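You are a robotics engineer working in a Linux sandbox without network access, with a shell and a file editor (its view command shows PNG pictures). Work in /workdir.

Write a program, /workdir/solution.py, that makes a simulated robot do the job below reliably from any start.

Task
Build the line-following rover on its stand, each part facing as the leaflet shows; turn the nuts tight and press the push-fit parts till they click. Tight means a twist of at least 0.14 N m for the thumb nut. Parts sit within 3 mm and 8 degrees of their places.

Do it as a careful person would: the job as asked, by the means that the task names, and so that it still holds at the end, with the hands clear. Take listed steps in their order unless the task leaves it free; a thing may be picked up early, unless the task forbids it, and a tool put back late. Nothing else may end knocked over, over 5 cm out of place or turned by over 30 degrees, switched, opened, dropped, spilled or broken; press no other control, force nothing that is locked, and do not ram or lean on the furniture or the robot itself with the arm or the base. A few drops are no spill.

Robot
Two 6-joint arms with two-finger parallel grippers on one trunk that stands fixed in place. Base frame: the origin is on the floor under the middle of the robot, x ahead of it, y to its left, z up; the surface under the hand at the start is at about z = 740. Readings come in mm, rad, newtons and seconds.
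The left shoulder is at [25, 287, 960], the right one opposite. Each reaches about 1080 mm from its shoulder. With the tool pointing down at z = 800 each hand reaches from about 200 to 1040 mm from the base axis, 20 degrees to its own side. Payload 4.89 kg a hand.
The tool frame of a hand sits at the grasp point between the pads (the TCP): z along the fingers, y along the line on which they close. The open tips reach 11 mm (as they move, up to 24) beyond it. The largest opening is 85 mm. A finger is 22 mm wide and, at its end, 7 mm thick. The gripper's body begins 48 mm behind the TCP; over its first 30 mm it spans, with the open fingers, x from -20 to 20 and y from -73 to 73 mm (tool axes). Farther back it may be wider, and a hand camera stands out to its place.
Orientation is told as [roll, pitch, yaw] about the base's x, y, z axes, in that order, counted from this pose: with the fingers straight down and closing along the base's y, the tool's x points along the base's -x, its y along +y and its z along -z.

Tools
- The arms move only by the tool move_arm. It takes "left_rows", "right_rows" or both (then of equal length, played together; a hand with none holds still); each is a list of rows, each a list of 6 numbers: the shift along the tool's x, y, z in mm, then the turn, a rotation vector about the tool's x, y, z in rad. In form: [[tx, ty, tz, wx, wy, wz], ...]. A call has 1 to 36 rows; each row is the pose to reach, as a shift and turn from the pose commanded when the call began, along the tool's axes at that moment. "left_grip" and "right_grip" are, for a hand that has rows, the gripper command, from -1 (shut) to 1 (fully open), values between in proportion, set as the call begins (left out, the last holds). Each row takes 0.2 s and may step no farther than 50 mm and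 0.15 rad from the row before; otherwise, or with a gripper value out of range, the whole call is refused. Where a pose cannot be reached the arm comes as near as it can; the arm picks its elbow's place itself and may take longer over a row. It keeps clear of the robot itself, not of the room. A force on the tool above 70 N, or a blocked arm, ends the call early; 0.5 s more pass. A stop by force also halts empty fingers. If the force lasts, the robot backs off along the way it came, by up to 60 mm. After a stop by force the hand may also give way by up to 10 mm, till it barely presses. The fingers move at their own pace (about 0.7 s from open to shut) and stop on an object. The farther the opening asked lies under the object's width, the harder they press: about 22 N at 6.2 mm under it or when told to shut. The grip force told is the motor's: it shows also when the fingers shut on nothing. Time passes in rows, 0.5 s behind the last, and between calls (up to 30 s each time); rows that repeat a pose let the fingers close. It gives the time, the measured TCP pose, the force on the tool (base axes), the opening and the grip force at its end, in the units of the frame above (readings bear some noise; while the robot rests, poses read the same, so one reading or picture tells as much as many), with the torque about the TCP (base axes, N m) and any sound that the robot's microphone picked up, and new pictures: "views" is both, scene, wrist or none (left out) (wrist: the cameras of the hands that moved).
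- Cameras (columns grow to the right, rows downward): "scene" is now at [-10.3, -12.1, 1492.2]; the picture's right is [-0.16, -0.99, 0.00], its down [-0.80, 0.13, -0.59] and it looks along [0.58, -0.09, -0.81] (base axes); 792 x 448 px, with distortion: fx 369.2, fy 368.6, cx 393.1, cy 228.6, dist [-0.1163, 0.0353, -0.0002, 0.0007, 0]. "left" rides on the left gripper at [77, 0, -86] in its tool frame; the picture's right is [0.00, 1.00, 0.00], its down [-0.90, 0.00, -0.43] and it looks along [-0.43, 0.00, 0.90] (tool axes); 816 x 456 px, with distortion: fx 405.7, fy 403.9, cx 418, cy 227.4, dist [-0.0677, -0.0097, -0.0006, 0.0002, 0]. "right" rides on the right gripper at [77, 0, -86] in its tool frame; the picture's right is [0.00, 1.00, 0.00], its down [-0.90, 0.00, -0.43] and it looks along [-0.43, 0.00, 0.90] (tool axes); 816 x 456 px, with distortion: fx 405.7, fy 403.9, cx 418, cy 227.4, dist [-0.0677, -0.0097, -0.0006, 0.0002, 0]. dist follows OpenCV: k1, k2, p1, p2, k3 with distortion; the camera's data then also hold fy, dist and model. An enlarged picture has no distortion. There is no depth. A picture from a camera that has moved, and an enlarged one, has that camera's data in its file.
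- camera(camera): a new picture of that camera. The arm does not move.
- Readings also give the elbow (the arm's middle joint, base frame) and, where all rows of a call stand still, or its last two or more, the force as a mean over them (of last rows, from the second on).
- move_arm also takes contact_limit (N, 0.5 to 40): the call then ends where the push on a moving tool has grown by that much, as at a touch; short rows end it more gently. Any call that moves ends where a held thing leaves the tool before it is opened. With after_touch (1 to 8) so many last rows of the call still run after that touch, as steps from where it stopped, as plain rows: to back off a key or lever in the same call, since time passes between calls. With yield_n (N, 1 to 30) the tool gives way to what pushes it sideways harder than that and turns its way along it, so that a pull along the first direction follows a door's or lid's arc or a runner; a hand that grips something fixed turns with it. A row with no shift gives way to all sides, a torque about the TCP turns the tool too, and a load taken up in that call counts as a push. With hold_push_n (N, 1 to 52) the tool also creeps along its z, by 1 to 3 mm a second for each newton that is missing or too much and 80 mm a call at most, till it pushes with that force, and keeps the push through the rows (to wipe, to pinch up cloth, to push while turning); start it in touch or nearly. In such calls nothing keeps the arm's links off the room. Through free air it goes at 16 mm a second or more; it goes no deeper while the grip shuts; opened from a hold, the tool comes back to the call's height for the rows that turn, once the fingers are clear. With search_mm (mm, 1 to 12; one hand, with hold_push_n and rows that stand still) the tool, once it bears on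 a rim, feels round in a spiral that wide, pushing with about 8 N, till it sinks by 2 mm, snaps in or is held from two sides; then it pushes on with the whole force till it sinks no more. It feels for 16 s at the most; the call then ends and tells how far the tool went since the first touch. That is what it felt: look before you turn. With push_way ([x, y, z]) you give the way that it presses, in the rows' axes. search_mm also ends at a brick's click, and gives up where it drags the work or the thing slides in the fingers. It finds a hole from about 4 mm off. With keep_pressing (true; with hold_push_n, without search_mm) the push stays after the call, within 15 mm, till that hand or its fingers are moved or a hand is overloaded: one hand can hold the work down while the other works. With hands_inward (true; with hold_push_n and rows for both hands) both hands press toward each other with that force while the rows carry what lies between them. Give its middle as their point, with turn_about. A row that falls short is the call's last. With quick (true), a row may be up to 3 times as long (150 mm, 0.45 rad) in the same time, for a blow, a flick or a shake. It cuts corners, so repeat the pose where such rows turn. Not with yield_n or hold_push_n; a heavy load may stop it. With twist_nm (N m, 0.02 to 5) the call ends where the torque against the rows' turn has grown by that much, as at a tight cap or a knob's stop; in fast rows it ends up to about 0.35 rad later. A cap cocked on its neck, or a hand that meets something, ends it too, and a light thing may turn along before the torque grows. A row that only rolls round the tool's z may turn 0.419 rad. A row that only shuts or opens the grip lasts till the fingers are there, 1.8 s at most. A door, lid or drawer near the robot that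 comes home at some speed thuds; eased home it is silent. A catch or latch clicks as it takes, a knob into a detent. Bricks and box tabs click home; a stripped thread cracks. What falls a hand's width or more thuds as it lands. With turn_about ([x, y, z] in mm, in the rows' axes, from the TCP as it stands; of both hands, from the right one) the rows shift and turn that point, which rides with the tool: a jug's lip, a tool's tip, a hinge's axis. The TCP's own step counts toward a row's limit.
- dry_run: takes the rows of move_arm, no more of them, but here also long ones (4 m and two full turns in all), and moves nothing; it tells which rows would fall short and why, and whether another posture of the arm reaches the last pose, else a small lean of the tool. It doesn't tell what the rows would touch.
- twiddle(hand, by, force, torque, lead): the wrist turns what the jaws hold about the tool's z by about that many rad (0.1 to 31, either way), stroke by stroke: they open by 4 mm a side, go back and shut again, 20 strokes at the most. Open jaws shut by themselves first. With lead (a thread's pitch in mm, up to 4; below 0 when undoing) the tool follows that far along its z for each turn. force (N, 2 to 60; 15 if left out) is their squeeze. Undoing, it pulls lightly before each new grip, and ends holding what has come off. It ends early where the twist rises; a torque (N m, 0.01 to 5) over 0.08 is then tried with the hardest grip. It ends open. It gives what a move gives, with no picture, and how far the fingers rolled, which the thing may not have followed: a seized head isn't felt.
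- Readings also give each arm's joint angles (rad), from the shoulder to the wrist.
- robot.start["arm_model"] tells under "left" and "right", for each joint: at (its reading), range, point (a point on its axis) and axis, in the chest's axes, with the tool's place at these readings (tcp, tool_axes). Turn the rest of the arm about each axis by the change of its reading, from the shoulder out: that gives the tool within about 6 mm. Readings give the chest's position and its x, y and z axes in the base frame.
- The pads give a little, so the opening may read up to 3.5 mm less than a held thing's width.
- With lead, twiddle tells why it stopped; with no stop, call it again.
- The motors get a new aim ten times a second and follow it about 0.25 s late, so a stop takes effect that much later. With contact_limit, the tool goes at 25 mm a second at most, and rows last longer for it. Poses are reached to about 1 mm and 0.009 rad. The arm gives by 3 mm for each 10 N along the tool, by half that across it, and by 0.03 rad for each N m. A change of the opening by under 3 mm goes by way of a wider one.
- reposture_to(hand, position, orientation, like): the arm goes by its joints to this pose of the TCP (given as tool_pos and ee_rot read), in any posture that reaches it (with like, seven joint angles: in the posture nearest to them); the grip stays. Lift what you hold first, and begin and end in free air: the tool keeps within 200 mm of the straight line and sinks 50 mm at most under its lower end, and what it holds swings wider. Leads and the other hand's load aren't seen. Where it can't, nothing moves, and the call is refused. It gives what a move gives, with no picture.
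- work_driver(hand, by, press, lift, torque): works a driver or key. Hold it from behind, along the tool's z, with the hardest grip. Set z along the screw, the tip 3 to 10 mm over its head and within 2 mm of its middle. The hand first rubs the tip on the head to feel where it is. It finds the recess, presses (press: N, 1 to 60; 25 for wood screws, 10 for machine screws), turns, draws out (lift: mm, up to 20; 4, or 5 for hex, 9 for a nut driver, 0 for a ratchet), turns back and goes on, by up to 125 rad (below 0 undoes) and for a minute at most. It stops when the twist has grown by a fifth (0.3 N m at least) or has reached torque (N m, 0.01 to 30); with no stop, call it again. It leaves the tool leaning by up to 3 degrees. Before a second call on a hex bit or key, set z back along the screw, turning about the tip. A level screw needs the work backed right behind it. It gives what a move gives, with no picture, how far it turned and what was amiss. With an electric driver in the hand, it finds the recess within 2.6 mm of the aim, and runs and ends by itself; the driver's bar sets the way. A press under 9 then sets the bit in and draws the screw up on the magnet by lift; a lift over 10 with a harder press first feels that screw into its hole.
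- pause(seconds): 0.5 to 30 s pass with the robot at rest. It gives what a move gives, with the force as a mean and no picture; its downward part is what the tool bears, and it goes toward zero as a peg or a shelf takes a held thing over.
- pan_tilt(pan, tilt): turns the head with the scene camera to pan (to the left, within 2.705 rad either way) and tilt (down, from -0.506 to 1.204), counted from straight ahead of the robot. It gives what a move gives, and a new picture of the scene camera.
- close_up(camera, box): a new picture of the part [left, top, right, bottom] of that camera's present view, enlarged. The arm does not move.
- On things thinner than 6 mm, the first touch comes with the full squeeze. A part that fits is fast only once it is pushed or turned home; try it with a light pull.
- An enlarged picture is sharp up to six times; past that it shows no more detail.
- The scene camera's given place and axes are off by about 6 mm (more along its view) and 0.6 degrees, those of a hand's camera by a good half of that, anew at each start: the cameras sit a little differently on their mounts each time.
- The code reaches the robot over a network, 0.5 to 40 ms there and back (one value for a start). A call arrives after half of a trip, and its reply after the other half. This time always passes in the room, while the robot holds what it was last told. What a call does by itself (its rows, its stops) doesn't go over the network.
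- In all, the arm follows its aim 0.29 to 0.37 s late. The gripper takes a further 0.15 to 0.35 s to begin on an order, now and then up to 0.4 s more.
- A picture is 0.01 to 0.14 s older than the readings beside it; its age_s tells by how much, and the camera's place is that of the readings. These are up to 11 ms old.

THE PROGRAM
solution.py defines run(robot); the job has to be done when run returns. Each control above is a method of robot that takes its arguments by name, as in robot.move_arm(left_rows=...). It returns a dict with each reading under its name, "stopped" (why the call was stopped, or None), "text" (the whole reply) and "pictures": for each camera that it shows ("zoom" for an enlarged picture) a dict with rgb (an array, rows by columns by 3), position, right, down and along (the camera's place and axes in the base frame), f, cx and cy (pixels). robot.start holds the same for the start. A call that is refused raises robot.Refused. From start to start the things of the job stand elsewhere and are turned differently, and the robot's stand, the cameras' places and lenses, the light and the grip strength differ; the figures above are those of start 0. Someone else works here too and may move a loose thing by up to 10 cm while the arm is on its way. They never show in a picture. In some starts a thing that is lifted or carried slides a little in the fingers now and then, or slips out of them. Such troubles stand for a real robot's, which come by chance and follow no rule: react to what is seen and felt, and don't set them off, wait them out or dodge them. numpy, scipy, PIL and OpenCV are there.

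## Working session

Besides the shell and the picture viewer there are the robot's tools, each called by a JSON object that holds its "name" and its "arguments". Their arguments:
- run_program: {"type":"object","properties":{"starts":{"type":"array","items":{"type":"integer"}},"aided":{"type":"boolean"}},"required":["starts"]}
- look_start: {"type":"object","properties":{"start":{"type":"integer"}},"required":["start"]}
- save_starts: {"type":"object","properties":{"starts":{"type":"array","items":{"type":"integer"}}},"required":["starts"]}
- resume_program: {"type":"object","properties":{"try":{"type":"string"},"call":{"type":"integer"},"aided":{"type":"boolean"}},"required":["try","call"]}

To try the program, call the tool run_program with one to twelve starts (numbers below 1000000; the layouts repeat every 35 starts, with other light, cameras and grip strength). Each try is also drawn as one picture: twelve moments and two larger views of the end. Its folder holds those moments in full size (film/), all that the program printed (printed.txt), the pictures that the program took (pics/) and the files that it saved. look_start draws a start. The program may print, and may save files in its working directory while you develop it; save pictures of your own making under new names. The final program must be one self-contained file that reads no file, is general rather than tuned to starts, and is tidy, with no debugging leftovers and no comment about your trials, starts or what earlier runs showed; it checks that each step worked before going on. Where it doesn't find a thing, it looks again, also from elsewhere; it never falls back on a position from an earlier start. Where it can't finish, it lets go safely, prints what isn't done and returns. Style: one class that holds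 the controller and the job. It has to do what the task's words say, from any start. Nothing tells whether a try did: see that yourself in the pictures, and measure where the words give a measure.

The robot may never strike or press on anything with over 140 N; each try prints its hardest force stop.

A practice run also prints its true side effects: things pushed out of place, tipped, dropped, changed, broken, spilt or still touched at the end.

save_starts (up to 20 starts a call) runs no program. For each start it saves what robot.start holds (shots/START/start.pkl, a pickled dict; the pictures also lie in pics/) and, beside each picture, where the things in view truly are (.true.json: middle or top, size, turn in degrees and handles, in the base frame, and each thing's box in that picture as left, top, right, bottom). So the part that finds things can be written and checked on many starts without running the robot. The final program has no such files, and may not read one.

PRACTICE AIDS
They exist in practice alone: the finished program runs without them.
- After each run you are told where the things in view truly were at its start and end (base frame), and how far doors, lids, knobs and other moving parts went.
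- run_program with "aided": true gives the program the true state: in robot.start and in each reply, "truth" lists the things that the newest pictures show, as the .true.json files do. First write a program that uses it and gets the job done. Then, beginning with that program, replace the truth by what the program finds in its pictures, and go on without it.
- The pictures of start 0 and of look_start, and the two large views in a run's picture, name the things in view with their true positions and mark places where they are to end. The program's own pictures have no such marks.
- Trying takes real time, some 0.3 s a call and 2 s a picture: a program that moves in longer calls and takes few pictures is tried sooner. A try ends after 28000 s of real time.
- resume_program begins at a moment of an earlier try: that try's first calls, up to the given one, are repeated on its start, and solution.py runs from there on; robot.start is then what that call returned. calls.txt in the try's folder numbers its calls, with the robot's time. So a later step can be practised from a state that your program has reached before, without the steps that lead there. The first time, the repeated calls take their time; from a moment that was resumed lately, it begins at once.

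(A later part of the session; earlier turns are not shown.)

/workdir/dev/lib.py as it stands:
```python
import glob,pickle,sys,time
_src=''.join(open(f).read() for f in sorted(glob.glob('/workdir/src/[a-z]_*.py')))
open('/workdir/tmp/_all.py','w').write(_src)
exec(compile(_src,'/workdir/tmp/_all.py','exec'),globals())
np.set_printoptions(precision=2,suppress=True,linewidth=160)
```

```bash
cd /workdir; sed -n 1,340p src/f_job.py
```

```text
# ---------------------------------------------------------------- the job

HEADROOM = 105.0                    # above the table, nothing loose reaches this high
WORK_AREA = (65, -45, 0), (305, 480)  # its middle in the chassis' frame, and half its length and width
ON_LEVEL = stiffness((20, 20, 1), (0.005, 0.005, 0.2))
FOUND = 0.2                         # the least share of evidence for a part to count as seen


class RoverBuilder:
    """Moves the arms, keeps track of where everything is, and builds the rover."""

    def __init__(self, robot):
        self.robot, self.state = robot, robot.start
        self.mounts = {hand: HAND_CAMERA for hand in SIDE}
        self.table = 740.0
        self.bases = {}      # the chassis and, once it is on, the deck, each with the parts fitted to it
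        self.furniture = []  # the stand, the boards, the deck's rest and the leaflet
        self.loose = []      # the parts that lie about
        self.load = None     # the part in a hand, with its pose in the tool's frame
        self.to_do = list(STEPS)

    # ------------------------------------------------------------ moving

    def tool(self, hand):
        axes = Rotation.from_euler('xyz', self.state[hand + '_ee_rot']).as_matrix() @ downward()
        return pose(self.state[hand + '_tool_pos'], axes)

    def width(self, hand):
        return self.state[hand + '_width']

    def play(self, hand, poses, opening=None, **options):
        """Moves through poses, counted from where the hand stands. False if something stopped it."""
        if opening is not None:
            options[hand + '_grip'] = float(np.clip(2 * opening / OPEN - 1, -1, 1))
        base = self.tool(hand)
        for first in range(0, len(poses), 22):
            batch = poses[first:first + 22]
            steps = [inverse(base) @ goal for goal in batch]
            rows = [np.round(np.r_[step[:3, 3], turn_vector(step[:3, :3])], 5).tolist() for step in steps]
            self.state, base = self.robot.move_arm(**{hand + '_rows': rows}, **options), batch[-1]
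            if self.state['stopped']:
                return False
        return True

    def move(self, hand, goal, opening=None, stride=40.0, **options):
        return self.play(hand, path(hand, self.tool(hand), goal, stride) + [goal], opening, **options)

    def stay(self, hand, rows, opening=None, **options):
        return self.play(hand, [self.tool(hand)] * rows, opening, **options)

    def home_in(self, hand, goal, within):
        """Moves gently to a pose and takes out what is left of the error."""
        for _ in range(4):
            shift, angle = gap(self.tool(hand), goal)
            if shift < within and angle < 0.006:
                break
            if not self.move(hand, goal, stride=10, contact_limit=6):
                return False
        return True

    def travel(self, hand, goal, opening=None):
        """Goes to a pose by a way that keeps clear of everything."""
        start, points = self.tool(hand), self.obstacles()
        span = (0, OPEN) if opening is not None else (self.width(hand),) * 2
        far = np.hypot(*(goal - start)[:2, 3]) > 70

        def room(tool, floor):
            return clearance(hand, tool, span, points, floor, self.load) if reachable(hand, tool, 3) else -np.inf

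        enough, best, most = min(15, room(start, self.table) - 2, room(goal, self.table) - 2), None, -np.inf
        for rise, back in sorted(itertools.product((0, 30, 60, 110, 180, 260), (0, 70, 160)), key=sum):
            height = max(start[2, 3], goal[2, 3]) + rise
            up, over = (shifted(p, (height - p[2, 3]) * Z - back * X) for p in (start, goal))
            legs = [path(hand, a, b) for a, b in ((start, up), (up, over), (over, goal))]
            floors = self.table, self.table + (HEADROOM - 15) * (far and not self.load), self.table
            least = min(room(tool, floor) for leg, floor in zip(legs, floors) for tool in leg)
            if least > most:
                best, most = legs[0] + legs[1] + legs[2], least
            if least >= enough:
                break
        if most < min(enough, 3):
            return False
        return self.play(hand, best + [goal], opening) and gap(self.tool(hand), goal)[0] < 10

    def back_off(self, hand, length=55):
        return self.move(hand, self.tool(hand) @ pose(-length * Z), stride=20)

    def park(self, hand):
        goal = pose((480, SIDE[hand] * 500, 1080), downward())
        if gap(self.tool(hand), goal)[0] > 20 and not self.travel(hand, goal, OPEN):
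            raise RuntimeError(f'the {hand} arm finds no way back')

    def use(self, hand):
        """Makes room for one hand by parking the other."""
        self.park('left' if hand == 'right' else 'right')

    # ------------------------------------------------------------ what is where

    @property
    def chassis(self):
        return self.bases['chassis'].pose

    def fixed(self):
        return list(self.bases.values()) + self.furniture

    def known(self, without=None):
        return self.fixed() + [t for t in self.loose if t is not without]

    def forget(self, part):
        self.loose = [t for t in self.loose if t is not part]

    def obstacles(self, things=None):
        things = self.known() if things is None else things
        points = np.concatenate([np.empty((0, 3))] + [apply(t.pose, t.body.skin) for t in things])
        return points[points[:, 2] > self.table + 2]

    def relief(self, things, middle, extent):
        """A grid over an area, each point raised to the top of the things there."""
        lines = [np.arange(-half, half + 1, 6.0) + centre for centre, half in zip(middle, extent)]
        grid = np.stack(np.meshgrid(*lines, self.table, indexing='ij'), -1)[:, :, 0]
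        points = self.obstacles(things)
        cells = np.round((points[:, :2] - grid[0, 0, :2]) / 6).astype(int)
        inside = ((cells >= 0) & (cells < grid.shape[:2])).all(1)
        np.maximum.at(grid[..., 2], tuple(cells[inside].T), points[inside, 2])
        return grid

    def floors(self, point, radius):
        """The heights at which something may rest near a point."""
        tops = self.relief([t for t in self.fixed() if t.kind is not LEAFLET], point, (radius, radius))[..., 2]
        low, high = np.percentile(tops, (5, 90))
        return np.linspace(low, high, int((high - low) / 5 + 0.5) + 1)

    def missing(self, part):
        return sum(step.kind is part for step in self.to_do) - sum(t.kind is part for t in self.loose)

    # ------------------------------------------------------------ looking

    def picture(self, camera, centre, half):
        """An enlarged picture about a pixel, `half` rows up and down, with its camera's pose as given."""
        size = np.array(self.robot.start['pictures'][camera]['rgb'].shape[1::-1])
        half = size * np.clip(half / size[1], 0.1, 0.5)
        centre = np.clip(centre, half, size - half)
        frame_box = [int(round(v)) for v in np.r_[centre - half, centre + half]]
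        picture = self.robot.close_up(camera=camera, box=frame_box)['pictures']['zoom']
        axes = Rotation.from_matrix(np.transpose([picture[way] for way in ('right', 'down', 'along')])).as_matrix()
        return picture, pose(picture['position'], axes)

    def look(self, hand, point, radius, screens=()):
        """A view of what lies within a radius of a point, by a hand's camera from where it stands."""
        lens, tool = self.robot.start['pictures'][hand], self.tool(hand)
        local = apply(inverse(tool @ self.mounts[hand]), point)
        scale = lens['f'] / local[2]
        picture, given = self.picture(hand, local[:2] * scale + (lens['cx'], lens['cy']), radius * scale)
        tool[:3, :3] = given[:3, :3] @ HAND_CAMERA[:3, :3].T
        view = make_view(picture, tool @ self.mounts[hand],
                         [(shape(fingers(self.width(hand)), 50), tool)] + [(t.body, t.pose) for t in screens])
        view.tool = tool
        return view

    def go_and_look(self, hand, point, radius, cost, ranges=(220, 290, 370), without=None):
        """Looks at a point from the place that costs least and gives a free sight. None if there is none."""
        others = [t for t in self.known(without) if np.hypot(*(t.pose[:3, 3] - point)[:2]) < size_of(t.body) + 120]
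        points, options = self.obstacles(), []
        for far, yaw, lean in itertools.product(ranges, np.arange(-4, 4) * np.pi / 4, (0.35, 0, -0.3, -0.6)):
            axes = downward(yaw, lean)
            tool = pose(point - axes @ apply(HAND_CAMERA, far * Z), axes)
            if reachable(hand, tool):
                options.append((cost(tool, axes @ HAND_CAMERA[:3, 2]) + (far - ranges[0]) / 250, tool))

        def hindrance(tool):
            if clearance(hand, tool, (OPEN, OPEN), points, self.table + HEADROOM - 20) < 20:
                return np.inf
            eye = apply(tool, HAND_CAMERA[:3, 3])
            depths = [cast(t.body, apply(inverse(t.pose), eye), unit([point - eye]) @ t.pose[:3, :3]).min() for t in others]
            return 2.0 * (min(depths, default=np.inf) < np.linalg.norm(point - eye) - 15)

        self.use(hand)
        tool = cheapest(options, hindrance)[1]
        if tool is None or not self.travel(hand, tool, OPEN):
            return None
        return self.look(hand, point, radius, [t for t in others if t.kind not in BOARDS.values()] if without else ())

    def look_anew(self, hand, point, radius, views, **options):
        """Adds a view of a point from a direction unlike those of the views so far."""
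        roll = posture(hand, self.tool(hand)).roll
        wanted = 0.75 if len(views) < 2 else 1.3

        def cost(tool, sight):
            novelty = min((np.arccos(np.clip(sight @ unit(point - v.eye), -1, 1)) for v in views), default=wanted)
            slant = np.arccos(-sight[2])
            return (3 * max(wanted - novelty, 0) + 0.1 * abs(posture(hand, tool).roll - roll)
                    + abs(slant - 0.45) * (1.0 if len(views) < 2 else 0.2))

        view = self.go_and_look(hand, point, radius, cost, **options)
        if view:
            views.append(view)
        return view

    def hand_for(self, point):
        return 'left' if point[1] > 0 else 'right'

    # ------------------------------------------------------------ getting to know the room

    def find_stand(self):
        """Finds the chassis and the leaflet, roughly, with the head's camera."""
        square = resting_turns(CHASSIS, np.arange(-0.3, 0.31, 0.1))
        for pan in (0.0, 0.35, -0.35):
            self.state = self.robot.pan_tilt(pan=pan, tilt=0.8)
            lens = self.state['pictures']['scene']
            view = make_view(*self.picture('scene', np.array([lens['cx'], lens['cy']]), 0.4 * lens['f']))
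            height = self.table + TABLE_BELOW_CHASSIS
            guesses = [guess for spot in spots(CHASSIS, [view], [], (700, 0), (300, 450), [height], 5)
                       for guess in search(CHASSIS, spot, [view], 70, [height - 3], square, keep=1)]
            fits = [rate(CHASSIS.body, refine(CHASSIS.body, guess, [view], (8, 4, 2), ON_LEVEL)[0], [view])
                    for guess in guesses]
            best = max(fits, key=lambda fit: fit.total, default=None)
            if best and best.share > FOUND:
                break
        else:
            raise RuntimeError('the chassis is nowhere to be seen')
        self.bases['chassis'] = thing(CHASSIS, best.pose)
        behind = apply(self.chassis, (250, -110, 0))
        self.state = self.robot.pan_tilt(pan=float(np.arctan2(behind[1], behind[0])), tilt=0.65)
        view = make_view(*self.picture('scene', np.array([lens['cx'], lens['cy']]), 0.45 * lens['f']))
        leaflet = search(LEAFLET, behind, [view], 170, [self.table], resting_turns(LEAFLET, np.arange(-0.8, 0.81, 0.1)))[0]
        self.furniture = [thing(LEAFLET, refine(LEAFLET.body, leaflet, [view], (24, 12, 6), ON_LEVEL)[0])]

    def calibrate(self, hand):
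        """Measures how a hand's camera sits on its mount by looking at the chassis from several sides."""
        views, fits = [], []
        for yaw, lean in ((0, 0.35), (0, -0.6), (0.8, 0), (1.6, -0.3), (-0.8, 0.35), (-1.6, -0.3), (-2.4, 0.35)):
            wanted = pose(axes=downward(yaw * SIDE[hand], lean))
            view = self.go_and_look(hand, apply(self.chassis, (5, 0, 0)), 200,
                                    lambda tool, sight: gap(tool, wanted)[1], (190, 240, 300))
            if not view:
                continue
            guess = fits[0][0] if fits else search(CHASSIS, self.chassis[:3, 3], [view], 30, [self.chassis[2, 3] - 3],
                                                   [self.chassis[:3, :3]])[0]
            fit = refine(CHASSIS.body, guess, [view], (8, 5, 2.5, 1.2, 0.7))
            if rate(CHASSIS.body, fit[0], [view]).share > 0.35:
                views.append(view)
                fits.append(fit)
        if len(views) < 4:
            raise RuntimeError(f'the {hand} camera gets too few views of the chassis')
        error, place = hand_eye(views, fits)
        self.mounts[hand] = self.mounts[hand] @ error
        self.bases['chassis'].pose = pose(place[:3, 3], between(place[:3, 2], Z) @ place[:3, :3])
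        self.table = place[2, 3] - TABLE_BELOW_CHASSIS

    def sweep(self, hand, slant=0.0):
        """Views from above of a hand's side of the work area."""
        views = []
        for row, x in enumerate((265, 140, 15, -110)):
            for y in (140, 350)[::1 if row % 2 else -1]:
                point = apply(self.chassis, (x, SIDE[hand] * y, -TABLE_BELOW_CHASSIS))
                views.append(self.go_and_look(hand, point, 400, lambda tool, sight: abs(np.arccos(-sight[2]) - slant)
                                              + gap(tool, pose(axes=downward(0, 0.35 - slant)))[1], (320, 400, 480)))
        return [view for view in views if view]

    def find_furniture(self, views):
        leaflet = self.furniture[0]
        leaflet.pose = refine(LEAFLET.body, leaflet.pose, views, (12, 6, 3), ON_LEVEL)[0]
        self.furniture.append(thing(STAND, self.chassis))
        for side, part in BOARDS.items():
            near = apply(self.chassis, (-50, side * 244, -24))
            chosen = sorted(views, key=lambda view: np.linalg.norm(view.eye - near))[:5]
            guess = search(part, near, chosen, 60, [self.table], resting_turns(part, np.arange(-0.3, 0.31, 0.05)))[0]
            self.furniture.append(thing(part, refine(part.body, guess, chosen, (10, 5, 2), ON_LEVEL)[0]))

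    def identify(self, part, views, places, count, reach=None):
        """Tries the part at some places; gives up to `count` things that are well borne out and not yet known."""
        size, fits = size_of(part.body), []
        for place in places:
            chosen = best_views(views, place, min(size, 30))
            if chosen:
                guesses = search(part, place, chosen, reach or 8 + 0.5 * size, self.floors(place, size + (reach or 0)),
                                 resting_turns(part), tilts=1, keep=3)
                fits += settle(part, guesses, chosen)[:1]
        found = []
        for fit in sorted(fits, key=lambda fit: -fit.share):
            core = apply(fit.pose, part.body.centre[:1])
            taken = any(distance(t.body.solids, apply(inverse(t.pose), core))[0] < 1.5 for t in self.known() + found)
            if fit.share > FOUND and not taken and len(found) < count:
                found.append(thing(part, fit.pose))
        return found

    def find_parts(self, part, views, middle, extent):
        """Adds to the loose parts the missing ones of a kind that the views show within an area."""
        count = self.missing(part)
        if count > 0:
            heights = [self.table + 12] + [self.table + 72] * (part is MAST) + [self.table + 36] * (part in (SONAR, WHEEL))
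            places = spots(part, views, self.known(), middle, extent, heights, 2 * count + 4)
            self.loose += self.identify(part, views, places, count)

    def survey(self):
        for hand in SIDE:
            self.park(hand)
        self.find_stand()
        views = []
        for hand in ('right', 'left'):
            self.calibrate(hand)
            views += self.sweep(hand)
        self.find_furniture(views)
        middle, extent = apply(self.chassis, WORK_AREA[0]), WORK_AREA[1]
        self.find_parts(DECK, views, middle, extent)
        places = spots(DECK_REST, views, self.known(), middle, extent, [self.table + 12], 4)
        self.furniture += self.identify(DECK_REST, views, places, 1, reach=60)
        for part in (CONTROLLER, RED_MOTOR, BLUE_MOTOR, SONAR, WHEEL, CELL, MAST, SENSOR, NUT, SPACER):
            self.find_parts(part, views, middle, extent)

    def locate(self, part):
        """Looks closely at a loose part until its pose is beyond doubt. False if it is not there."""
        kind_, size = part.kind, size_of(part.body)
        hand, near, views = self.hand_for(part.pose[:3, 3]), part.pose[:3, 3], []
        for _ in range(6):
            if not self.look_anew(hand, near, 1.2 * size + 16, views, without=part):
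                break
            if len(views) < 2:
                continue
            guesses = search(kind_, near, views[-3:], 18, self.floors(near, size), resting_turns(kind_), tilts=2)
            fits = settle(kind_, guesses + [part.pose], views, (size / 5 + 2, size / 10 + 1, 1.5, 0.8))
            part.pose, part.views = fits[0].pose, views
            if fits[0].share < FOUND and len(views) > 2:
                return False
            if fits[0].share > FOUND and all(fits[0].total - fit.total > 0.06 * fits[0].total for fit in fits[1:]):
                return True
        return len(views) > 1 and fits[0].share > FOUND

    def hunt(self, part, near):
        """Looks for a missing part about a place, and then all over the work area from above and aslant."""
        if near is not None:
            near, views = np.r_[near[:2], self.table + 10], []
            for _ in range(3):
                self.look_anew(self.hand_for(near), near, 170, views, ranges=(340, 420))
            self.find_parts(part, views, near, (170, 170))
            if self.missing(part) > 0:
                self.loose += self.identify(part, views, [near], 1, reach=50)
        for slant in (0.0, 0.7):
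```

```bash
cd /workdir; sed -n 340,670p src/f_job.py
```

```text
        for slant in (0.0, 0.7):
            if not any(t.kind is part for t in self.loose):
                views = self.sweep('left', slant) + self.sweep('right', slant)
                self.find_parts(part, views, apply(self.chassis, WORK_AREA[0]), np.add(WORK_AREA[1], 90))
                if self.missing(part) > 0:
                    tiles = apply(self.chassis, list(itertools.product((-80, 0, 80), (-40, 40), [0])))
                    self.loose += self.identify(part, views, tiles, 1, reach=55)

    # ------------------------------------------------------------ planning

    def hardship(self, hand, tool, opening, points, floor=None, way_in=(0, 0, 0)):
        """What it costs in room and reach to work at a tool pose that is reached from above or along `way_in`."""
        before = shifted(tool, -np.array(way_in))
        if not all(reachable(hand, p) for p in (tool, tool @ pose(-55 * Z), shifted(before, 20 * Z))):
            return np.inf
        floor = self.table if floor is None else floor
        room = clearance(hand, tool, opening, points, floor)
        if room > 0.7 and np.any(way_in):
            room = min(room, clearance(hand, before, opening, points, floor))
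        if room < 0.7:
            return np.inf
        stance = posture(hand, tool)
        return (3 * max(1 - room / 4, 0) ** 2 + max(1 - stance.spare / 70, 0) + max(abs(stance.roll) - 2.2, 0)
                + 0.001 * np.hypot(*(tool[:2, 3] - (60, SIDE[hand] * 420))))

    def best_take(self, hand, part, grip, points):
        """The cost of taking a loose part with a grip, and the part's look-alike pose and the opening for that."""
        options = []
        for place in look_alikes(part.kind, part.pose):
            tool = place @ grip.tool
            if lean_of(tool) < 1.1 and abs(tool[2, 1]) < 0.55:
                options += [(1.5 * lean_of(tool) ** 2 + 2 * abs(tool[2, 1]) + cost,
                             Record(place=place, opening=min(grip.width + play, OPEN)))
                            for play, cost in ((13, 0), (7, 0.6), (4, 1.8))]
        return cheapest(options, lambda take: self.hardship(hand, take.place @ grip.tool, (grip.width, take.opening), points))

    def best_seating(self, hand, step, grip, points):
        """The cost of seating a part with a grip, and the seat's look-alike pose, on its base, for that."""
        base, options = self.bases[step.on].pose, []
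        for place in look_alikes(step.kind, step.pose):
            tool = base @ place @ grip.tool
            if lean_of(tool) < step.kind.lean and abs(tool[2, 1]) < 0.05:
                outward = unit((tool - self.chassis)[:3, 3] * (1, 1, 0)) @ tool[:3, 0]
                options.append((3 * lean_of(tool) + 0.15 * (1 + outward), place))
        return cheapest(options, lambda place: self.hardship(
            hand, base @ place @ grip.tool, (grip.width, grip.width + 4.5), points,
            way_in=base[:3, :3] @ step.way * (step.kind.engage + 6)))

    def usable_grips(self, part, top_only=False):
        """The grips that keep the gripper off the part itself, cheapest first."""
        options = []
        for grip in grips(part.kind):
            leans = [lean_of(place @ grip.tool) for place in look_alikes(part.kind, part.pose, np.pi / 2)]
            if min(leans) < 1.1:
                skin_seen = apply(inverse(grip.tool), part.body.skin)
                if distance(gripper(grip.width + 2, grip.width + 8), skin_seen).min() > 0.4:
                    options.append((grip.cost + 1.5 * max(min(leans) - 0.15, 0) ** 2, grip))
        return options

    def plan_seating(self, part, step, things):
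        """The best way to carry a part straight to its seat among some things, or None."""
        points, plans = self.obstacles(things), {}

        def extra(option):
            hand, grip = option
            cost, goal = self.best_seating(hand, step, grip, points)
            if cost < np.inf:
                more, take = self.best_take(hand, part, grip, points)
                cost, plans[hand, id(grip)] = cost + more, Record(hand=hand, grip=grip, take=take, goal=goal)
            return cost

        usable = self.usable_grips(part)
        best = cheapest([(cost, (hand, grip)) for cost, grip in usable for hand in SIDE], extra)[1]
        return best and plans[best[0], id(best[1])]

    def free_spots(self, part, avoid):
        """Level places with room for a part and the fingers, those that both hands reach best first."""
        grid = self.relief(self.known(part), apply(self.chassis, (10, 0, 0)), (200, 400))
        tops, found = grid[..., 2].astype(np.float32), []
        for margin in (30, 15):
            across = 2 * int((size_of(part.body) + margin) / 6) + 1
            disc = cv2.getStructuringElement(cv2.MORPH_ELLIPSE, (across, across))
            level = (cv2.dilate(tops, disc) - cv2.erode(tops, disc) < 2) & (tops < self.table + 10)
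            level[:across // 2] = False
            found += [(max(np.hypot(*(p[:2] - (60, side * 420))) for side in (1, -1)) + 10 * (30 - margin), p)
                      for p in grid[level] if all(np.hypot(*(p - q)[:2]) > 90 for q in avoid)]
        kept = []
        for _, place in sorted(found, key=lambda pair: pair[0]):
            if len(kept) < 8 and all(np.linalg.norm(place - other) > 60 for other in kept):
                kept.append(place)
        return kept

    def plan_relay(self, part, things, avoid=()):
        """The best way to put a part down in a free place, as nearly upright as can be, or None."""
        points, places, plans, kind_ = self.obstacles(things), self.free_spots(part, avoid), {}, part.kind

        def put_downs(grip):
            for up, flip in itertools.product(kind_.rests, kind_.flips):
                for turned in look_alikes(kind_, pose(axes=between(flip[:3, :3] @ up, Z)), np.pi / 2)[:4]:
                    tool = turned @ grip.tool
                    if abs(tool[2, 1]) < 0.05 and lean_of(tool) < 0.95:
                        upset = difference(kind_, turned, pose())[1] if kind_.spin == 2 else (
                            0 if kind_.spin is not None and abs(up[kind_.spin]) < 0.5 else np.arccos(up[2]))
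                        height = lowest(kind_.body, turned[:3, :3])
                        for (rank, place), yaw in itertools.product(enumerate(places), (0, 1.57, -1.57, 3.14, 0.8, -0.8)):
                            goal = pose(place + Z * height, turn(Z * yaw)) @ turned
                            yield 6 * upset + 0.03 * height + lean_of(tool) ** 2 + 0.25 * rank + 0.1 * abs(yaw), goal

        def extra(option):
            hand, grip = option
            cost, take = self.best_take(hand, part, grip, points)
            if cost < np.inf:
                more, goal = cheapest(put_downs(grip), lambda goal: self.hardship(
                    hand, shifted(goal, 3 * Z) @ grip.tool, (grip.width, grip.width + 10), points))
                cost, plans[hand, id(grip)] = cost + more, Record(hand=hand, grip=grip, take=take, goal=goal)
            return cost

        best = cheapest([(cost, (hand, grip)) for cost, grip in self.usable_grips(part) for hand in SIDE], extra)[1]
        return best and plans[best[0], id(best[1])]

    # ------------------------------------------------------------ handling

    def holding(self, hand):
        return self.load is not None and abs(self.width(hand) - self.load.grip.width + 0.5) < 3

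    def take(self, part, plan):
        """Picks a part up as planned. False if it has been moved, or if the fingers don't get it."""
        hand, grip, opening = plan.hand, plan.grip, plan.take.opening
        self.use(hand)
        if not self.travel(hand, plan.take.place @ grip.tool @ pose(-55 * Z), opening):
            return False
        self.stay(hand, 2, opening)
        view = self.look(hand, part.pose[:3, 3], 1.2 * size_of(part.body) + 10,
                         [t for t in self.known(part) if t.kind not in BOARDS.values()])
        place = refine(part.body, plan.take.place, part.views[-2:] + [view], (1.5, 0.8))[0]
        fit = rate(part.body, place, [view], 0.6)
        if fit.share < 0.6 * FOUND and fit.amount > 30:
            return False
        goal = nearest_alike(part.kind, place, plan.take.place) @ grip.tool
        down = self.move(hand, goal @ pose(-32 * Z)) and self.move(hand, goal, stride=8, contact_limit=5)
        if (down and self.home_in(hand, goal, 0.8)) or gap(self.tool(hand), goal)[0] < 2:
            self.stay(hand, 1, 0)
            held = inverse(self.tool(hand)) @ goal @ inverse(grip.tool)
            held[1, 3] = inverse(grip.tool)[1, 3]
            self.load = Record(kind=part.kind, body=part.body, grip=grip, pose=held)
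            if self.holding(hand):
                self.forget(part)
                self.move(hand, shifted(self.tool(hand), 25 * Z), stride=10, contact_limit=12)
                return True
            self.load = None
            self.stay(hand, 1, opening)
        self.back_off(hand)
        return False

    def let_go(self, hand, play):
        """Opens the fingers a little and draws the hand back. Gives the pose at which the part was left."""
        left_at, width = self.tool(hand) @ self.load.pose, self.load.grip.width
        self.load = None
        self.stay(hand, 1, min(width + play, OPEN))
        self.back_off(hand)
        return left_at

    def put_down(self, hand, place):
        """Sets the held part down at a pose; it is a loose part again, there or wherever it has slipped out."""
        part, goal = self.load.kind, place @ inverse(self.load.pose)
        if self.travel(hand, shifted(goal, 20 * Z)) and self.holding(hand):
            self.move(hand, shifted(goal, -4 * Z), stride=3, contact_limit=3)
        elif self.holding(hand):
            self.move(hand, shifted(self.tool(hand), (self.table - 10 - self.tool(hand)[2, 3]) * Z), contact_limit=3)
        self.loose.append(thing(part, self.let_go(hand, 10)))

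    def aim(self, hand, step, place):
        """Finds the held part and its base in one view. Gives the tool's pose for the part's place on that base."""
        load, base = self.load, self.bases[step.on]
        held = thing(load.kind, self.tool(hand) @ load.pose)
        view = self.look(hand, held.pose[:3, 3], 45, [t for t in self.known() if t is not base and t.kind.name in self.bases])
        belief = stiffness((1.0, 0.15, 1.0), (0.01, 0.03, 0.01), view.tool[:3, :3])
        fit = rate(load.body, refine(load.body, view.tool @ load.pose, [view], (2, 1.2, 0.7), belief)[0], [view])
        belief = stiffness((8, 0.15, 8), (0.01, 0.3, 0.01), view.tool[:3, :3])
        slid = rate(load.body, refine(load.body, view.tool @ load.pose, [view], (9, 5, 2.5, 1.2, 0.7), belief)[0], [view])
        if slid.total > fit.total + 0.1 * fit.amount:
            fit = slid
        load.pose = inverse(view.tool) @ nearest_alike(load.kind, fit.pose, view.tool @ load.pose)
        view.screens.append((load.body, fit.pose))
        base.pose = refine(base.body, base.pose, [view], (3, 1.5, 0.8), stiffness((1.5, 1.5, 0.2), (0.002, 0.002, 0.015)))[0]
        return base.pose @ place @ inverse(load.pose)

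    def heard_snap(self):
        return any(word in self.state['text'] for word in ('snap', 'click'))

    def push(self, hand, way, force, rows=6, **options):
        self.stay(hand, rows, hold_push_n=force, push_way=(way @ self.tool(hand)[:3, :3]).tolist(), **options)

    def insert(self, hand, step, goal):
        """Feels the held part into its seat, whose tool pose is `goal`. True once it is home, or a nut is on its stud."""
        part, way = step.kind, self.bases[step.on].pose[:3, :3] @ step.way

        def short():
            return (goal - self.tool(hand))[:3, 3] @ way

        self.home_in(hand, shifted(goal, -way * (part.engage + 3)), 0.3)
        self.move(hand, shifted(self.tool(hand), way * (short() + 1.5)), stride=2, contact_limit=3.5)
        snapped = self.heard_snap()
        if not snapped and short() > part.engage - 2 and self.holding(hand):
            self.push(hand, way, 6)
            snapped = self.heard_snap()
        if not snapped and short() > part.engage - 2 and self.holding(hand):
            self.push(hand, way, max(part.push, 8), rows=3, search_mm=3)
            snapped = self.heard_snap()
        if not self.holding(hand) or (short() > part.engage - 2 and not snapped):
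            return False
        for force in (0.5 * part.push, part.push, part.push + 6):
            if part.push and not snapped:
                self.push(hand, way, force, rows=8)
                snapped = self.heard_snap()
        if not part.push and part is not NUT and short() > 1:
            self.move(hand, shifted(self.tool(hand), way * (short() + 1.5)), stride=2, contact_limit=5)
        return snapped or not part.push

    def tighten(self, hand, step):
        """Turns a nut that sits on its stud until the twist says that it is tight."""
        for _ in range(6):
            self.state = self.robot.twiddle(hand=hand, by=25, lead=0.8, torque=0.2)
            if 'torque asked for' in self.state['text']:
                return True
        return False

    def seat(self, hand, step, place):
        """Takes the held part to its seat and puts it in. True if it is then seen to sit there."""
        part, base = step.kind, self.bases[step.on]
        way = base.pose[:3, :3] @ step.way
        home = False
        for attempt in range(3):
            hover = shifted(base.pose @ place @ inverse(self.load.pose), -way * (part.engage + 8))
            arrived = self.move(hand, hover, stride=8) if attempt else self.travel(hand, hover)
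            if not (arrived and self.holding(hand)):
                break
            home = self.insert(hand, step, self.aim(hand, step, place))
            if home or not self.holding(hand):
                break
        if home and part is NUT:
            home = self.tighten(hand, step)
        elif not home and self.holding(hand):
            self.move(hand, hover, stride=8)
            left_at = thing(part, self.tool(hand) @ self.load.pose)
            self.put_down(hand, pose(self.free_spots(left_at, ())[0] + Z * lowest(part.body, left_at.pose[:3, :3]),
                                     left_at.pose[:3, :3]))
            return False
        left_at = self.let_go(hand, 10 if part is NUT else 4.5)
        if home and self.seated(hand, step):
            return True
        self.loose.append(thing(part, left_at))
        return False

    def seated(self, hand, step):
        """Checks by eye that a part sits in its place, and then counts it to the rover."""
        part, base = step.kind, self.bases[step.on]
        self.stay(hand, 2, OPEN)
        place = base.pose @ step.pose
        view = self.look(hand, place[:3, 3], 1.2 * size_of(part.body) + 15, self.bases.values())
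        fit = rate(part.body, refine(part.body, place, [view], (3, 1.5, 0.8), stiffness(1.0, 0.03))[0], [view])
        shift, angle = difference(part, fit.pose, place)
        if shift > 2.5 or angle > 0.12:
            return False
        if part is DECK:
            self.bases['deck'] = thing(DECK, fit.pose)
        else:
            base.body = shape(base.body.solids + moved(part.body.solids, step.pose), base.body.spacing)
        return True

    # ------------------------------------------------------------ building

    def in_the_way(self, part, plan, step):
        """The loose things that the gripper would touch in a plan."""
        poses = [(plan.take.place, plan.take.opening), (self.bases[step.on].pose @ plan.goal, plan.grip.width + 5)]
        return [t for t in self.loose if t is not part and any(
            clearance(plan.hand, place @ plan.grip.tool, (plan.grip.width, opening), self.obstacles([t]), -np.inf) < 1
            for place, opening in poses)]

    def do(self, step):
        """Does one step of the leaflet, starting afresh whenever something goes amiss."""
        last_seen = None
        for _ in range(12):
            if not any(t.kind is step.kind for t in self.loose):
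                self.hunt(step.kind, last_seen)
            target = apply(self.bases[step.on].pose, step.pose[:3, 3])
            choice = [t for t in self.loose if t.kind is step.kind]
            if not choice:
                return False
            part = min(choice, key=lambda t: np.linalg.norm(t.pose[:3, 3] - (target if last_seen is None else last_seen)))
            last_seen = part.pose[:3, 3]
            if not self.locate(part):
                self.forget(part)
                self.hunt(step.kind, last_seen)
                continue
            plan = self.plan_seating(part, step, self.known(part))
            if plan:
                if self.take(part, plan) and self.seat(plan.hand, step, plan.goal):
                    return True
            else:
                plan = self.plan_relay(part, self.known(part))
                if not plan:
                    return False
                if self.take(part, plan):
                    self.put_down(plan.hand, plan.goal)
            last_seen = self.loose[-1].pose[:3, 3] if self.loose[-1].kind is step.kind else last_seen
        return False

    def build(self):
        try:
            self.survey()
            while self.to_do and self.do(self.to_do[0]):
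                self.to_do.pop(0)
            for hand in SIDE:
                self.park(hand)
        except RuntimeError as error:
            print('Stopped:', error)
        print('Not done: ' + ', '.join(step.kind.name for step in self.to_do) if self.to_do else 'The rover is built.')


def run(robot):
    RoverBuilder(robot).build()
```

```bash
cd /workdir; cat dev/tail_log.py dev/tools.py dev/build.py tmp/t6.py tmp/t5.py
```

```text
import pickle,time,traceback,os
np.set_printoptions(precision=2,suppress=True,linewidth=200)
_B=RoverBuilder; _LOG=[]; _T0=time.time(); _OUT=open('trace.txt','w'); _N=[0]; _CPU={}
def _say(*a): print(f'[{time.time()-_T0:4.0f}s c{_N[0]}]',*a,file=_OUT,flush=True)
def _brief(T): return f"{T[:3,3].round(1)} z{T[:3,2].round(2)} x{T[:3,0].round(2)}"
def _tw(a,b): return (twist_between(a,b)*[1,1,1,57.3,57.3,57.3]).round(2)
def _wrap(name,after=None,before=None):
    f=getattr(_B,name)
    def g(self,*a,**k):
        pre=before(self,*a,**k) if before else None
        t=time.process_time(); r=f(self,*a,**k); _CPU[name]=_CPU.get(name,0)+time.process_time()-t
        if after: after(self,r,pre,*a,**k)
        return r
    setattr(_B,name,g)
def _extra(st): return [l for l in st['text'].split('\n') if not l.startswith(('left','right','chest','head','time'))]
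_wrap('picture',lambda s,r,p,*a: setattr(s,'_pic',r[0]))
def _look(s,v,p,hand,point,radius,screens=()):
    v.n=len(_LOG); _LOG.append(dict(hand=hand,tool=v.tool,width=s.width(hand),pic=s._pic,point=np.array(point),radius=radius,call=_N[0],load=s.load and (s.load.kind.name,s.load.pose.copy()),step=len(STEPS)-len(s.to_do)))
_wrap('look',_look)
def _play(s,r,p,hand,poses,opening=None,**o):
    x=_extra(s.state)
    if x or o.get('hold_push_n'):
        g=getattr(s,'_goal',None); d=(s.tool(hand)-g)[:3,3] if g is not None else ''
        _say('   .',{k:v for k,v in o.items() if k!='push_way'},'d',d,'F',s.state[hand+'_wrist_force'],'w',s.width(hand),[l[:110] for l in x])
_wrap('play',_play)
_wrap('travel',lambda s,r,p,hand,goal,*a,**k: r or _say('  TRAVEL FAILED',hand,_brief(goal),'from',_brief(s.tool(hand))))
_wrap('go_and_look',lambda s,r,p,hand,pt,*a,**k: r or _say('  NO LOOK',hand,pt))
def _surv(s,r,p):
    _say('chassis',_brief(s.chassis),[(h,_tw(HAND_CAMERA,s.mounts[h])) for h in SIDE],'missing',[x.kind.name for x in STEPS if s.missing(x.kind)>0]); s._survey=[(t.kind.name,t.pose.copy()) for t in s.known()]
_wrap('survey',_surv)
_wrap('find_parts'); _wrap('calibrate'); _wrap('find_furniture'); _wrap('sweep')
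def _loc(s,r,p,part):
    vs=getattr(part,'views',[]); f=rate(part.body,part.pose,vs)
    _say(' locate',part.kind.name,r,_brief(part.pose),'moved',np.round(difference(part.kind,p,part.pose),2),'views',[v.n for v in vs],'share',round(f.share,2))
    _LOG[-1].setdefault('notes',[]).append(('locate',part.kind.name,part.pose.copy(),[v.n for v in vs],r))
_wrap('locate',_loc,lambda s,part: part.pose.copy())
_wrap('hunt',lambda s,r,p,part,near: _say(' HUNT',part.name,near,[_brief(t.pose) for t in s.loose if t.kind is part]))
def _plan(name):
    def f(s,r,p,part,*a,**k):
        if not r: return _say(' '+name,'NONE')
        t=r.take.place@r.grip.tool; g=r.goal@r.grip.tool
        _say(' '+name,r.hand,'w',r.grip.width,'open',r.take.opening,'cost',round(r.grip.cost,1),'take z',t[:3,2].round(2),'goal',_brief(g),'spare',round(posture(r.hand,t).spare))
    return f
_wrap('plan_seating',_plan('plan')); _wrap('plan_relay',_plan('RELAY'))
_wrap('take',lambda s,r,p,part,plan: _say(' take' if r else ' TAKE FAILED','w',s.width(plan.hand),r and _tw(inverse(plan.grip.tool),s.load.pose),'view',len(_LOG)-1))
def _aim(s,r,p,hand,step,place):
    s._goal=r; _say(' aim held',_tw(p[0],s.load.pose),'base',_tw(p[1],s.bases[step.on].pose),'view',len(_LOG)-1)
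    _LOG[-1].setdefault('notes',[]).append(('aim',s.load.kind.name,s.load.pose.copy(),s.bases[step.on].pose.copy()))
_wrap('aim',_aim,lambda s,hand,step,place:(s.load.pose.copy(),s.bases[step.on].pose.copy()))
def _ins(s,r,p,hand,step,goal): _say(' insert' if r else ' INSERT FAILED','d',(s.tool(hand)-goal)[:3,3],'w',s.width(hand))
_wrap('insert',_ins)
_wrap('tighten',lambda s,r,p,hand,*a: _say(' tighten',r,(s.tool(hand)-s._goal)[:3,3],_extra(s.state)))
_wrap('let_go',lambda s,r,p,*a: setattr(s,'_goal',None))
_wrap('put_down',lambda s,r,p,*a: _say(' put down',_brief(s.loose[-1].pose)))
_wrap('seated',lambda s,r,p,hand,step: (_say(' seated' if r else ' NOT SEATED','view',len(_LOG)-1,getattr(s,'_info','')),_LOG[-1].setdefault('notes',[]).append(('seated',step.kind.name,s.bases[step.on].pose.copy()))))
_wrap('do',None,lambda s,step: _say('==',len(STEPS)-len(s.to_do),step.kind.name))
class _Count:
    def __init__(s,r): s._r=r
    def __getattr__(s,n):
        v=getattr(s._r,n)
        if n in('start','Refused'): return v
        def f(*a,**k):
            _N[0]+=1; r=v(*a,**k)
            if n=='twiddle': _say('   twiddle',r[k['hand']+'_tool_pos'],_extra(r))
            return r
        return f
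def run(robot):
    b=_B(_Count(robot))
    try: b.build()
    except Exception: traceback.print_exc(); traceback.print_exc(file=_OUT)
    _say('cpu',{k:round(v) for k,v in _CPU.items() if v>2})
    pickle.dump(dict(log=_LOG,mounts=b.mounts,table=b.table,things=getattr(b,'_survey',[(t.kind.name,t.pose) for t in b.known()])),open('log.pkl','wb'))
    print('real',round(time.time()-_T0),'s;',[l.strip()[:60] for l in open('trace.txt') if any(w in l for w in('FAILED','NOT SEATED','HUNT','NONE'))][:6])
exec(open('/workdir/dev/lib.py').read())
def undist(pic):
    if 'dist' not in pic: return pic
    K=np.array([[pic['f'],0,pic['cx']],[0,pic['fy'],pic['cy']],[0,0,1]]); N=K.copy(); N[1,1]=K[0,0]
    return {**pic,'rgb':cv2.undistort(pic['rgb'],K,np.array(pic['dist'],float),None,N)}
def cam_of(pic):
    R=np.array([pic['right'],pic['down'],pic['along']],float).T; u,_,vt=np.linalg.svd(R); return pose(pic['position'],u@vt)
def paint(view,things,sc=1):
    im=cv2.resize(np.clip(view.rgb[:,:,::-1],0,255).astype(np.uint8),None,fx=sc,fy=sc,interpolation=cv2.INTER_CUBIC)
    for body,T in things:
        o=outline(body,apply(inverse(T),view.eye)); P=apply(T,o.points); ok=seen(view,P)
        for (u,v),cr in zip(((project(view,P)+0.5)*sc-0.5)[ok],o.crease[ok]): cv2.circle(im,(int(u*16),int(v*16)),14,(0,255,0) if cr else (255,0,255),-1,cv2.LINE_AA,4)
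    return im
def crop(view,things,centre,r,size=300):
    im=paint(view,things,2); u,v=project(view,np.array(centre,float))*2; s=r*2*view.focal/np.linalg.norm(view.eye-centre)
    return cv2.warpAffine(im,np.array([[size/2/s,0,size/2-u*size/2/s],[0,size/2/s,size/2-v*size/2/s]]),(size,size),flags=cv2.INTER_AREA)
def sheet(ims,cols,out='/workdir/tmp/m.png'):
    ims=list(ims); H=max(i.shape[0] for i in ims); W=max(i.shape[1] for i in ims)
    ims=[cv2.copyMakeBorder(i,0,H-i.shape[0],0,W-i.shape[1],0) for i in ims]
    while len(ims)%cols: ims.append(np.zeros_like(ims[0]))
    cv2.imwrite(out,np.vstack([np.hstack(ims[i:i+cols]) for i in range(0,len(ims),cols)]))
def brief(T): return f"{T[:3,3].round(1)} z{T[:3,2].round(2)} x{T[:3,0].round(2)}"
def crop(view,things,centre,r,size=300):
    u,v=project(view,np.array(centre,float)); s=r*view.focal/np.linalg.norm(view.eye-centre); k=size/2/s
    im=cv2.warpAffine(np.clip(view.rgb[:,:,::-1],0,255).astype(np.uint8),np.array([[k,0,size/2-u*k],[0,k,size/2-v*k]]),(size,size),flags=cv2.INTER_CUBIC)
    for body,T in things:
        o=outline(body,apply(inverse(T),view.eye)); P=apply(T,o.points); ok=seen(view,P)
        for (a,b),cr in zip(((project(view,P)-(u,v))*k+size/2)[ok],o.crease[ok]): cv2.circle(im,(int(a*16),int(b*16)),16,(0,255,0) if cr else (255,0,255),-1,cv2.LINE_AA,4)
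    return im
KINDS={k.name:k for k in [RED_MOTOR,BLUE_MOTOR,WHEEL,CELL,SENSOR,SPACER,DECK,NUT,CONTROLLER,SONAR,MAST,CHASSIS,STAND,DECK_REST,LEAFLET]}
def view_from(e,mounts=None):
    m=HAND_CAMERA if mounts is None else mounts[e['hand']]
    v=make_view(e['pic'],e['tool']@m,[(shape(fingers(e['width']),50),e['tool'])]); v.tool=e['tool']; v.hand=e['hand']; return v
def things_from(D):
    return [thing(KINDS.get(n) or BOARDS[1 if T[1,3]>D['things'][0][1][1,3] else -1],T) for n,T in D['things']]
"""build.py [devfile ...]: writes solution.py from src plus optional dev tails"""
import glob,sys
src=''.join(open(f).read() for f in sorted(glob.glob('/workdir/src/[a-z]_*.py')))
for f in sys.argv[1:]: src+='\n\n'+open(f).read()
compile(src,'solution.py','exec'); open('/workdir/solution.py','w').write(src); print(src.count('\n'),'lines')
exec(open('/workdir/dev/tools.py').read())
import cProfile,pstats
D=pickle.load(open(sys.argv[1]+'/log.pkl','rb'))
def builder(D):
    b=RoverBuilder(Record(start={})); TH=things_from(D); b.bases={'chassis':TH[0]}; b.table=D['table']; b.mounts=D['mounts']
    b.furniture=[t for t in TH if t.kind.name in('leaflet','stand','board','deck rest')]; b.loose=[t for t in TH[1:] if t.kind.name not in('leaflet','stand','board','deck rest')]
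    return b
b=builder(D); b.table=740; b.chassis[2,3]=772
for t in b.loose+b.furniture[2:]: t.pose[2,3]+= -2.3 if t.pose[1,3]>0 else 4.8
def go():
  for step in STEPS:
    t=time.time(); part=[p for p in b.loose if p.kind is step.kind][0]
    if step.kind in(DECK,SPACER,NUT,SENSOR): part.pose[2,3]=max(part.pose[2,3],740+lowest(part.body,part.pose[:3,:3]))
    plan=b.plan_seating(part,step,b.known(part)); kind_='seat'
    if not plan: plan=b.plan_relay(part,b.known(part)); kind_='relay'
    if plan: print(step.kind.name,kind_,round(time.time()-t,1),plan.hand,plan.grip.width,plan.take.opening,round(plan.grip.cost,1),(plan.take.place@plan.grip.tool)[:3,2],brief(plan.goal@plan.grip.tool))
    else: print(step.kind.name,'NONE',round(time.time()-t,1))
    b.forget(part); base=b.bases[step.on]
    if step.kind is DECK: b.bases['deck']=thing(DECK,base.pose@step.pose)
    else: base.body=shape(base.body.solids+moved(step.kind.body.solids,step.pose),3.0)
cProfile.run('go()','/tmp/prof'); pstats.Stats('/tmp/prof').sort_stats('cumtime').print_stats(14)
exec(open('/workdir/dev/tools.py').read())
D=pickle.load(open(sys.argv[1]+'/log.pkl','rb'))
for h in SIDE:
    vs=[view_from(e) for e in D['log'] if e['hand']==h and e['radius']==200]
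    fits=[refine(CHASSIS.body,D['things'][0][1],[v],(8,5,2.5,1.2,0.7)) for v in vs]
    err,C=hand_eye(vs,fits); print(h,C[:3,3],turn_vector(C[:3,:3])*1000,err[:3,3],turn_vector(err[:3,:3])*1000)
    for v,(T,F) in zip(vs,fits):
        r=rate(CHASSIS.body,T,[v]); v2=Record(**vars(v)); v2.camera=v.camera@err; v2.eye=v2.camera[:3,3]
        T2=refine(CHASSIS.body,C,[v2],(2.5,1.2,0.7))[0]
        print('  ',v.tool[:3,2],v.tool[:3,0],T[:3,3],round(r.share,2),np.sqrt(np.diag(np.linalg.inv(F)))[:3],twist_between(C,T2)*[1,1,1,1000,1000,1000])
TH=things_from(D)
vs=[view_from(e,D['mounts']) for e in D['log'] if e['radius']==400]
ims=[paint(v,[(t.body,t.pose) for t in TH]) for v in vs[1::3]]
sheet(ims,2)
for t in TH: print(t.kind.name,brief(t.pose),round(rate(t.body,t.pose,best_views(vs,t.pose[:3,3],20)).share,2))
```

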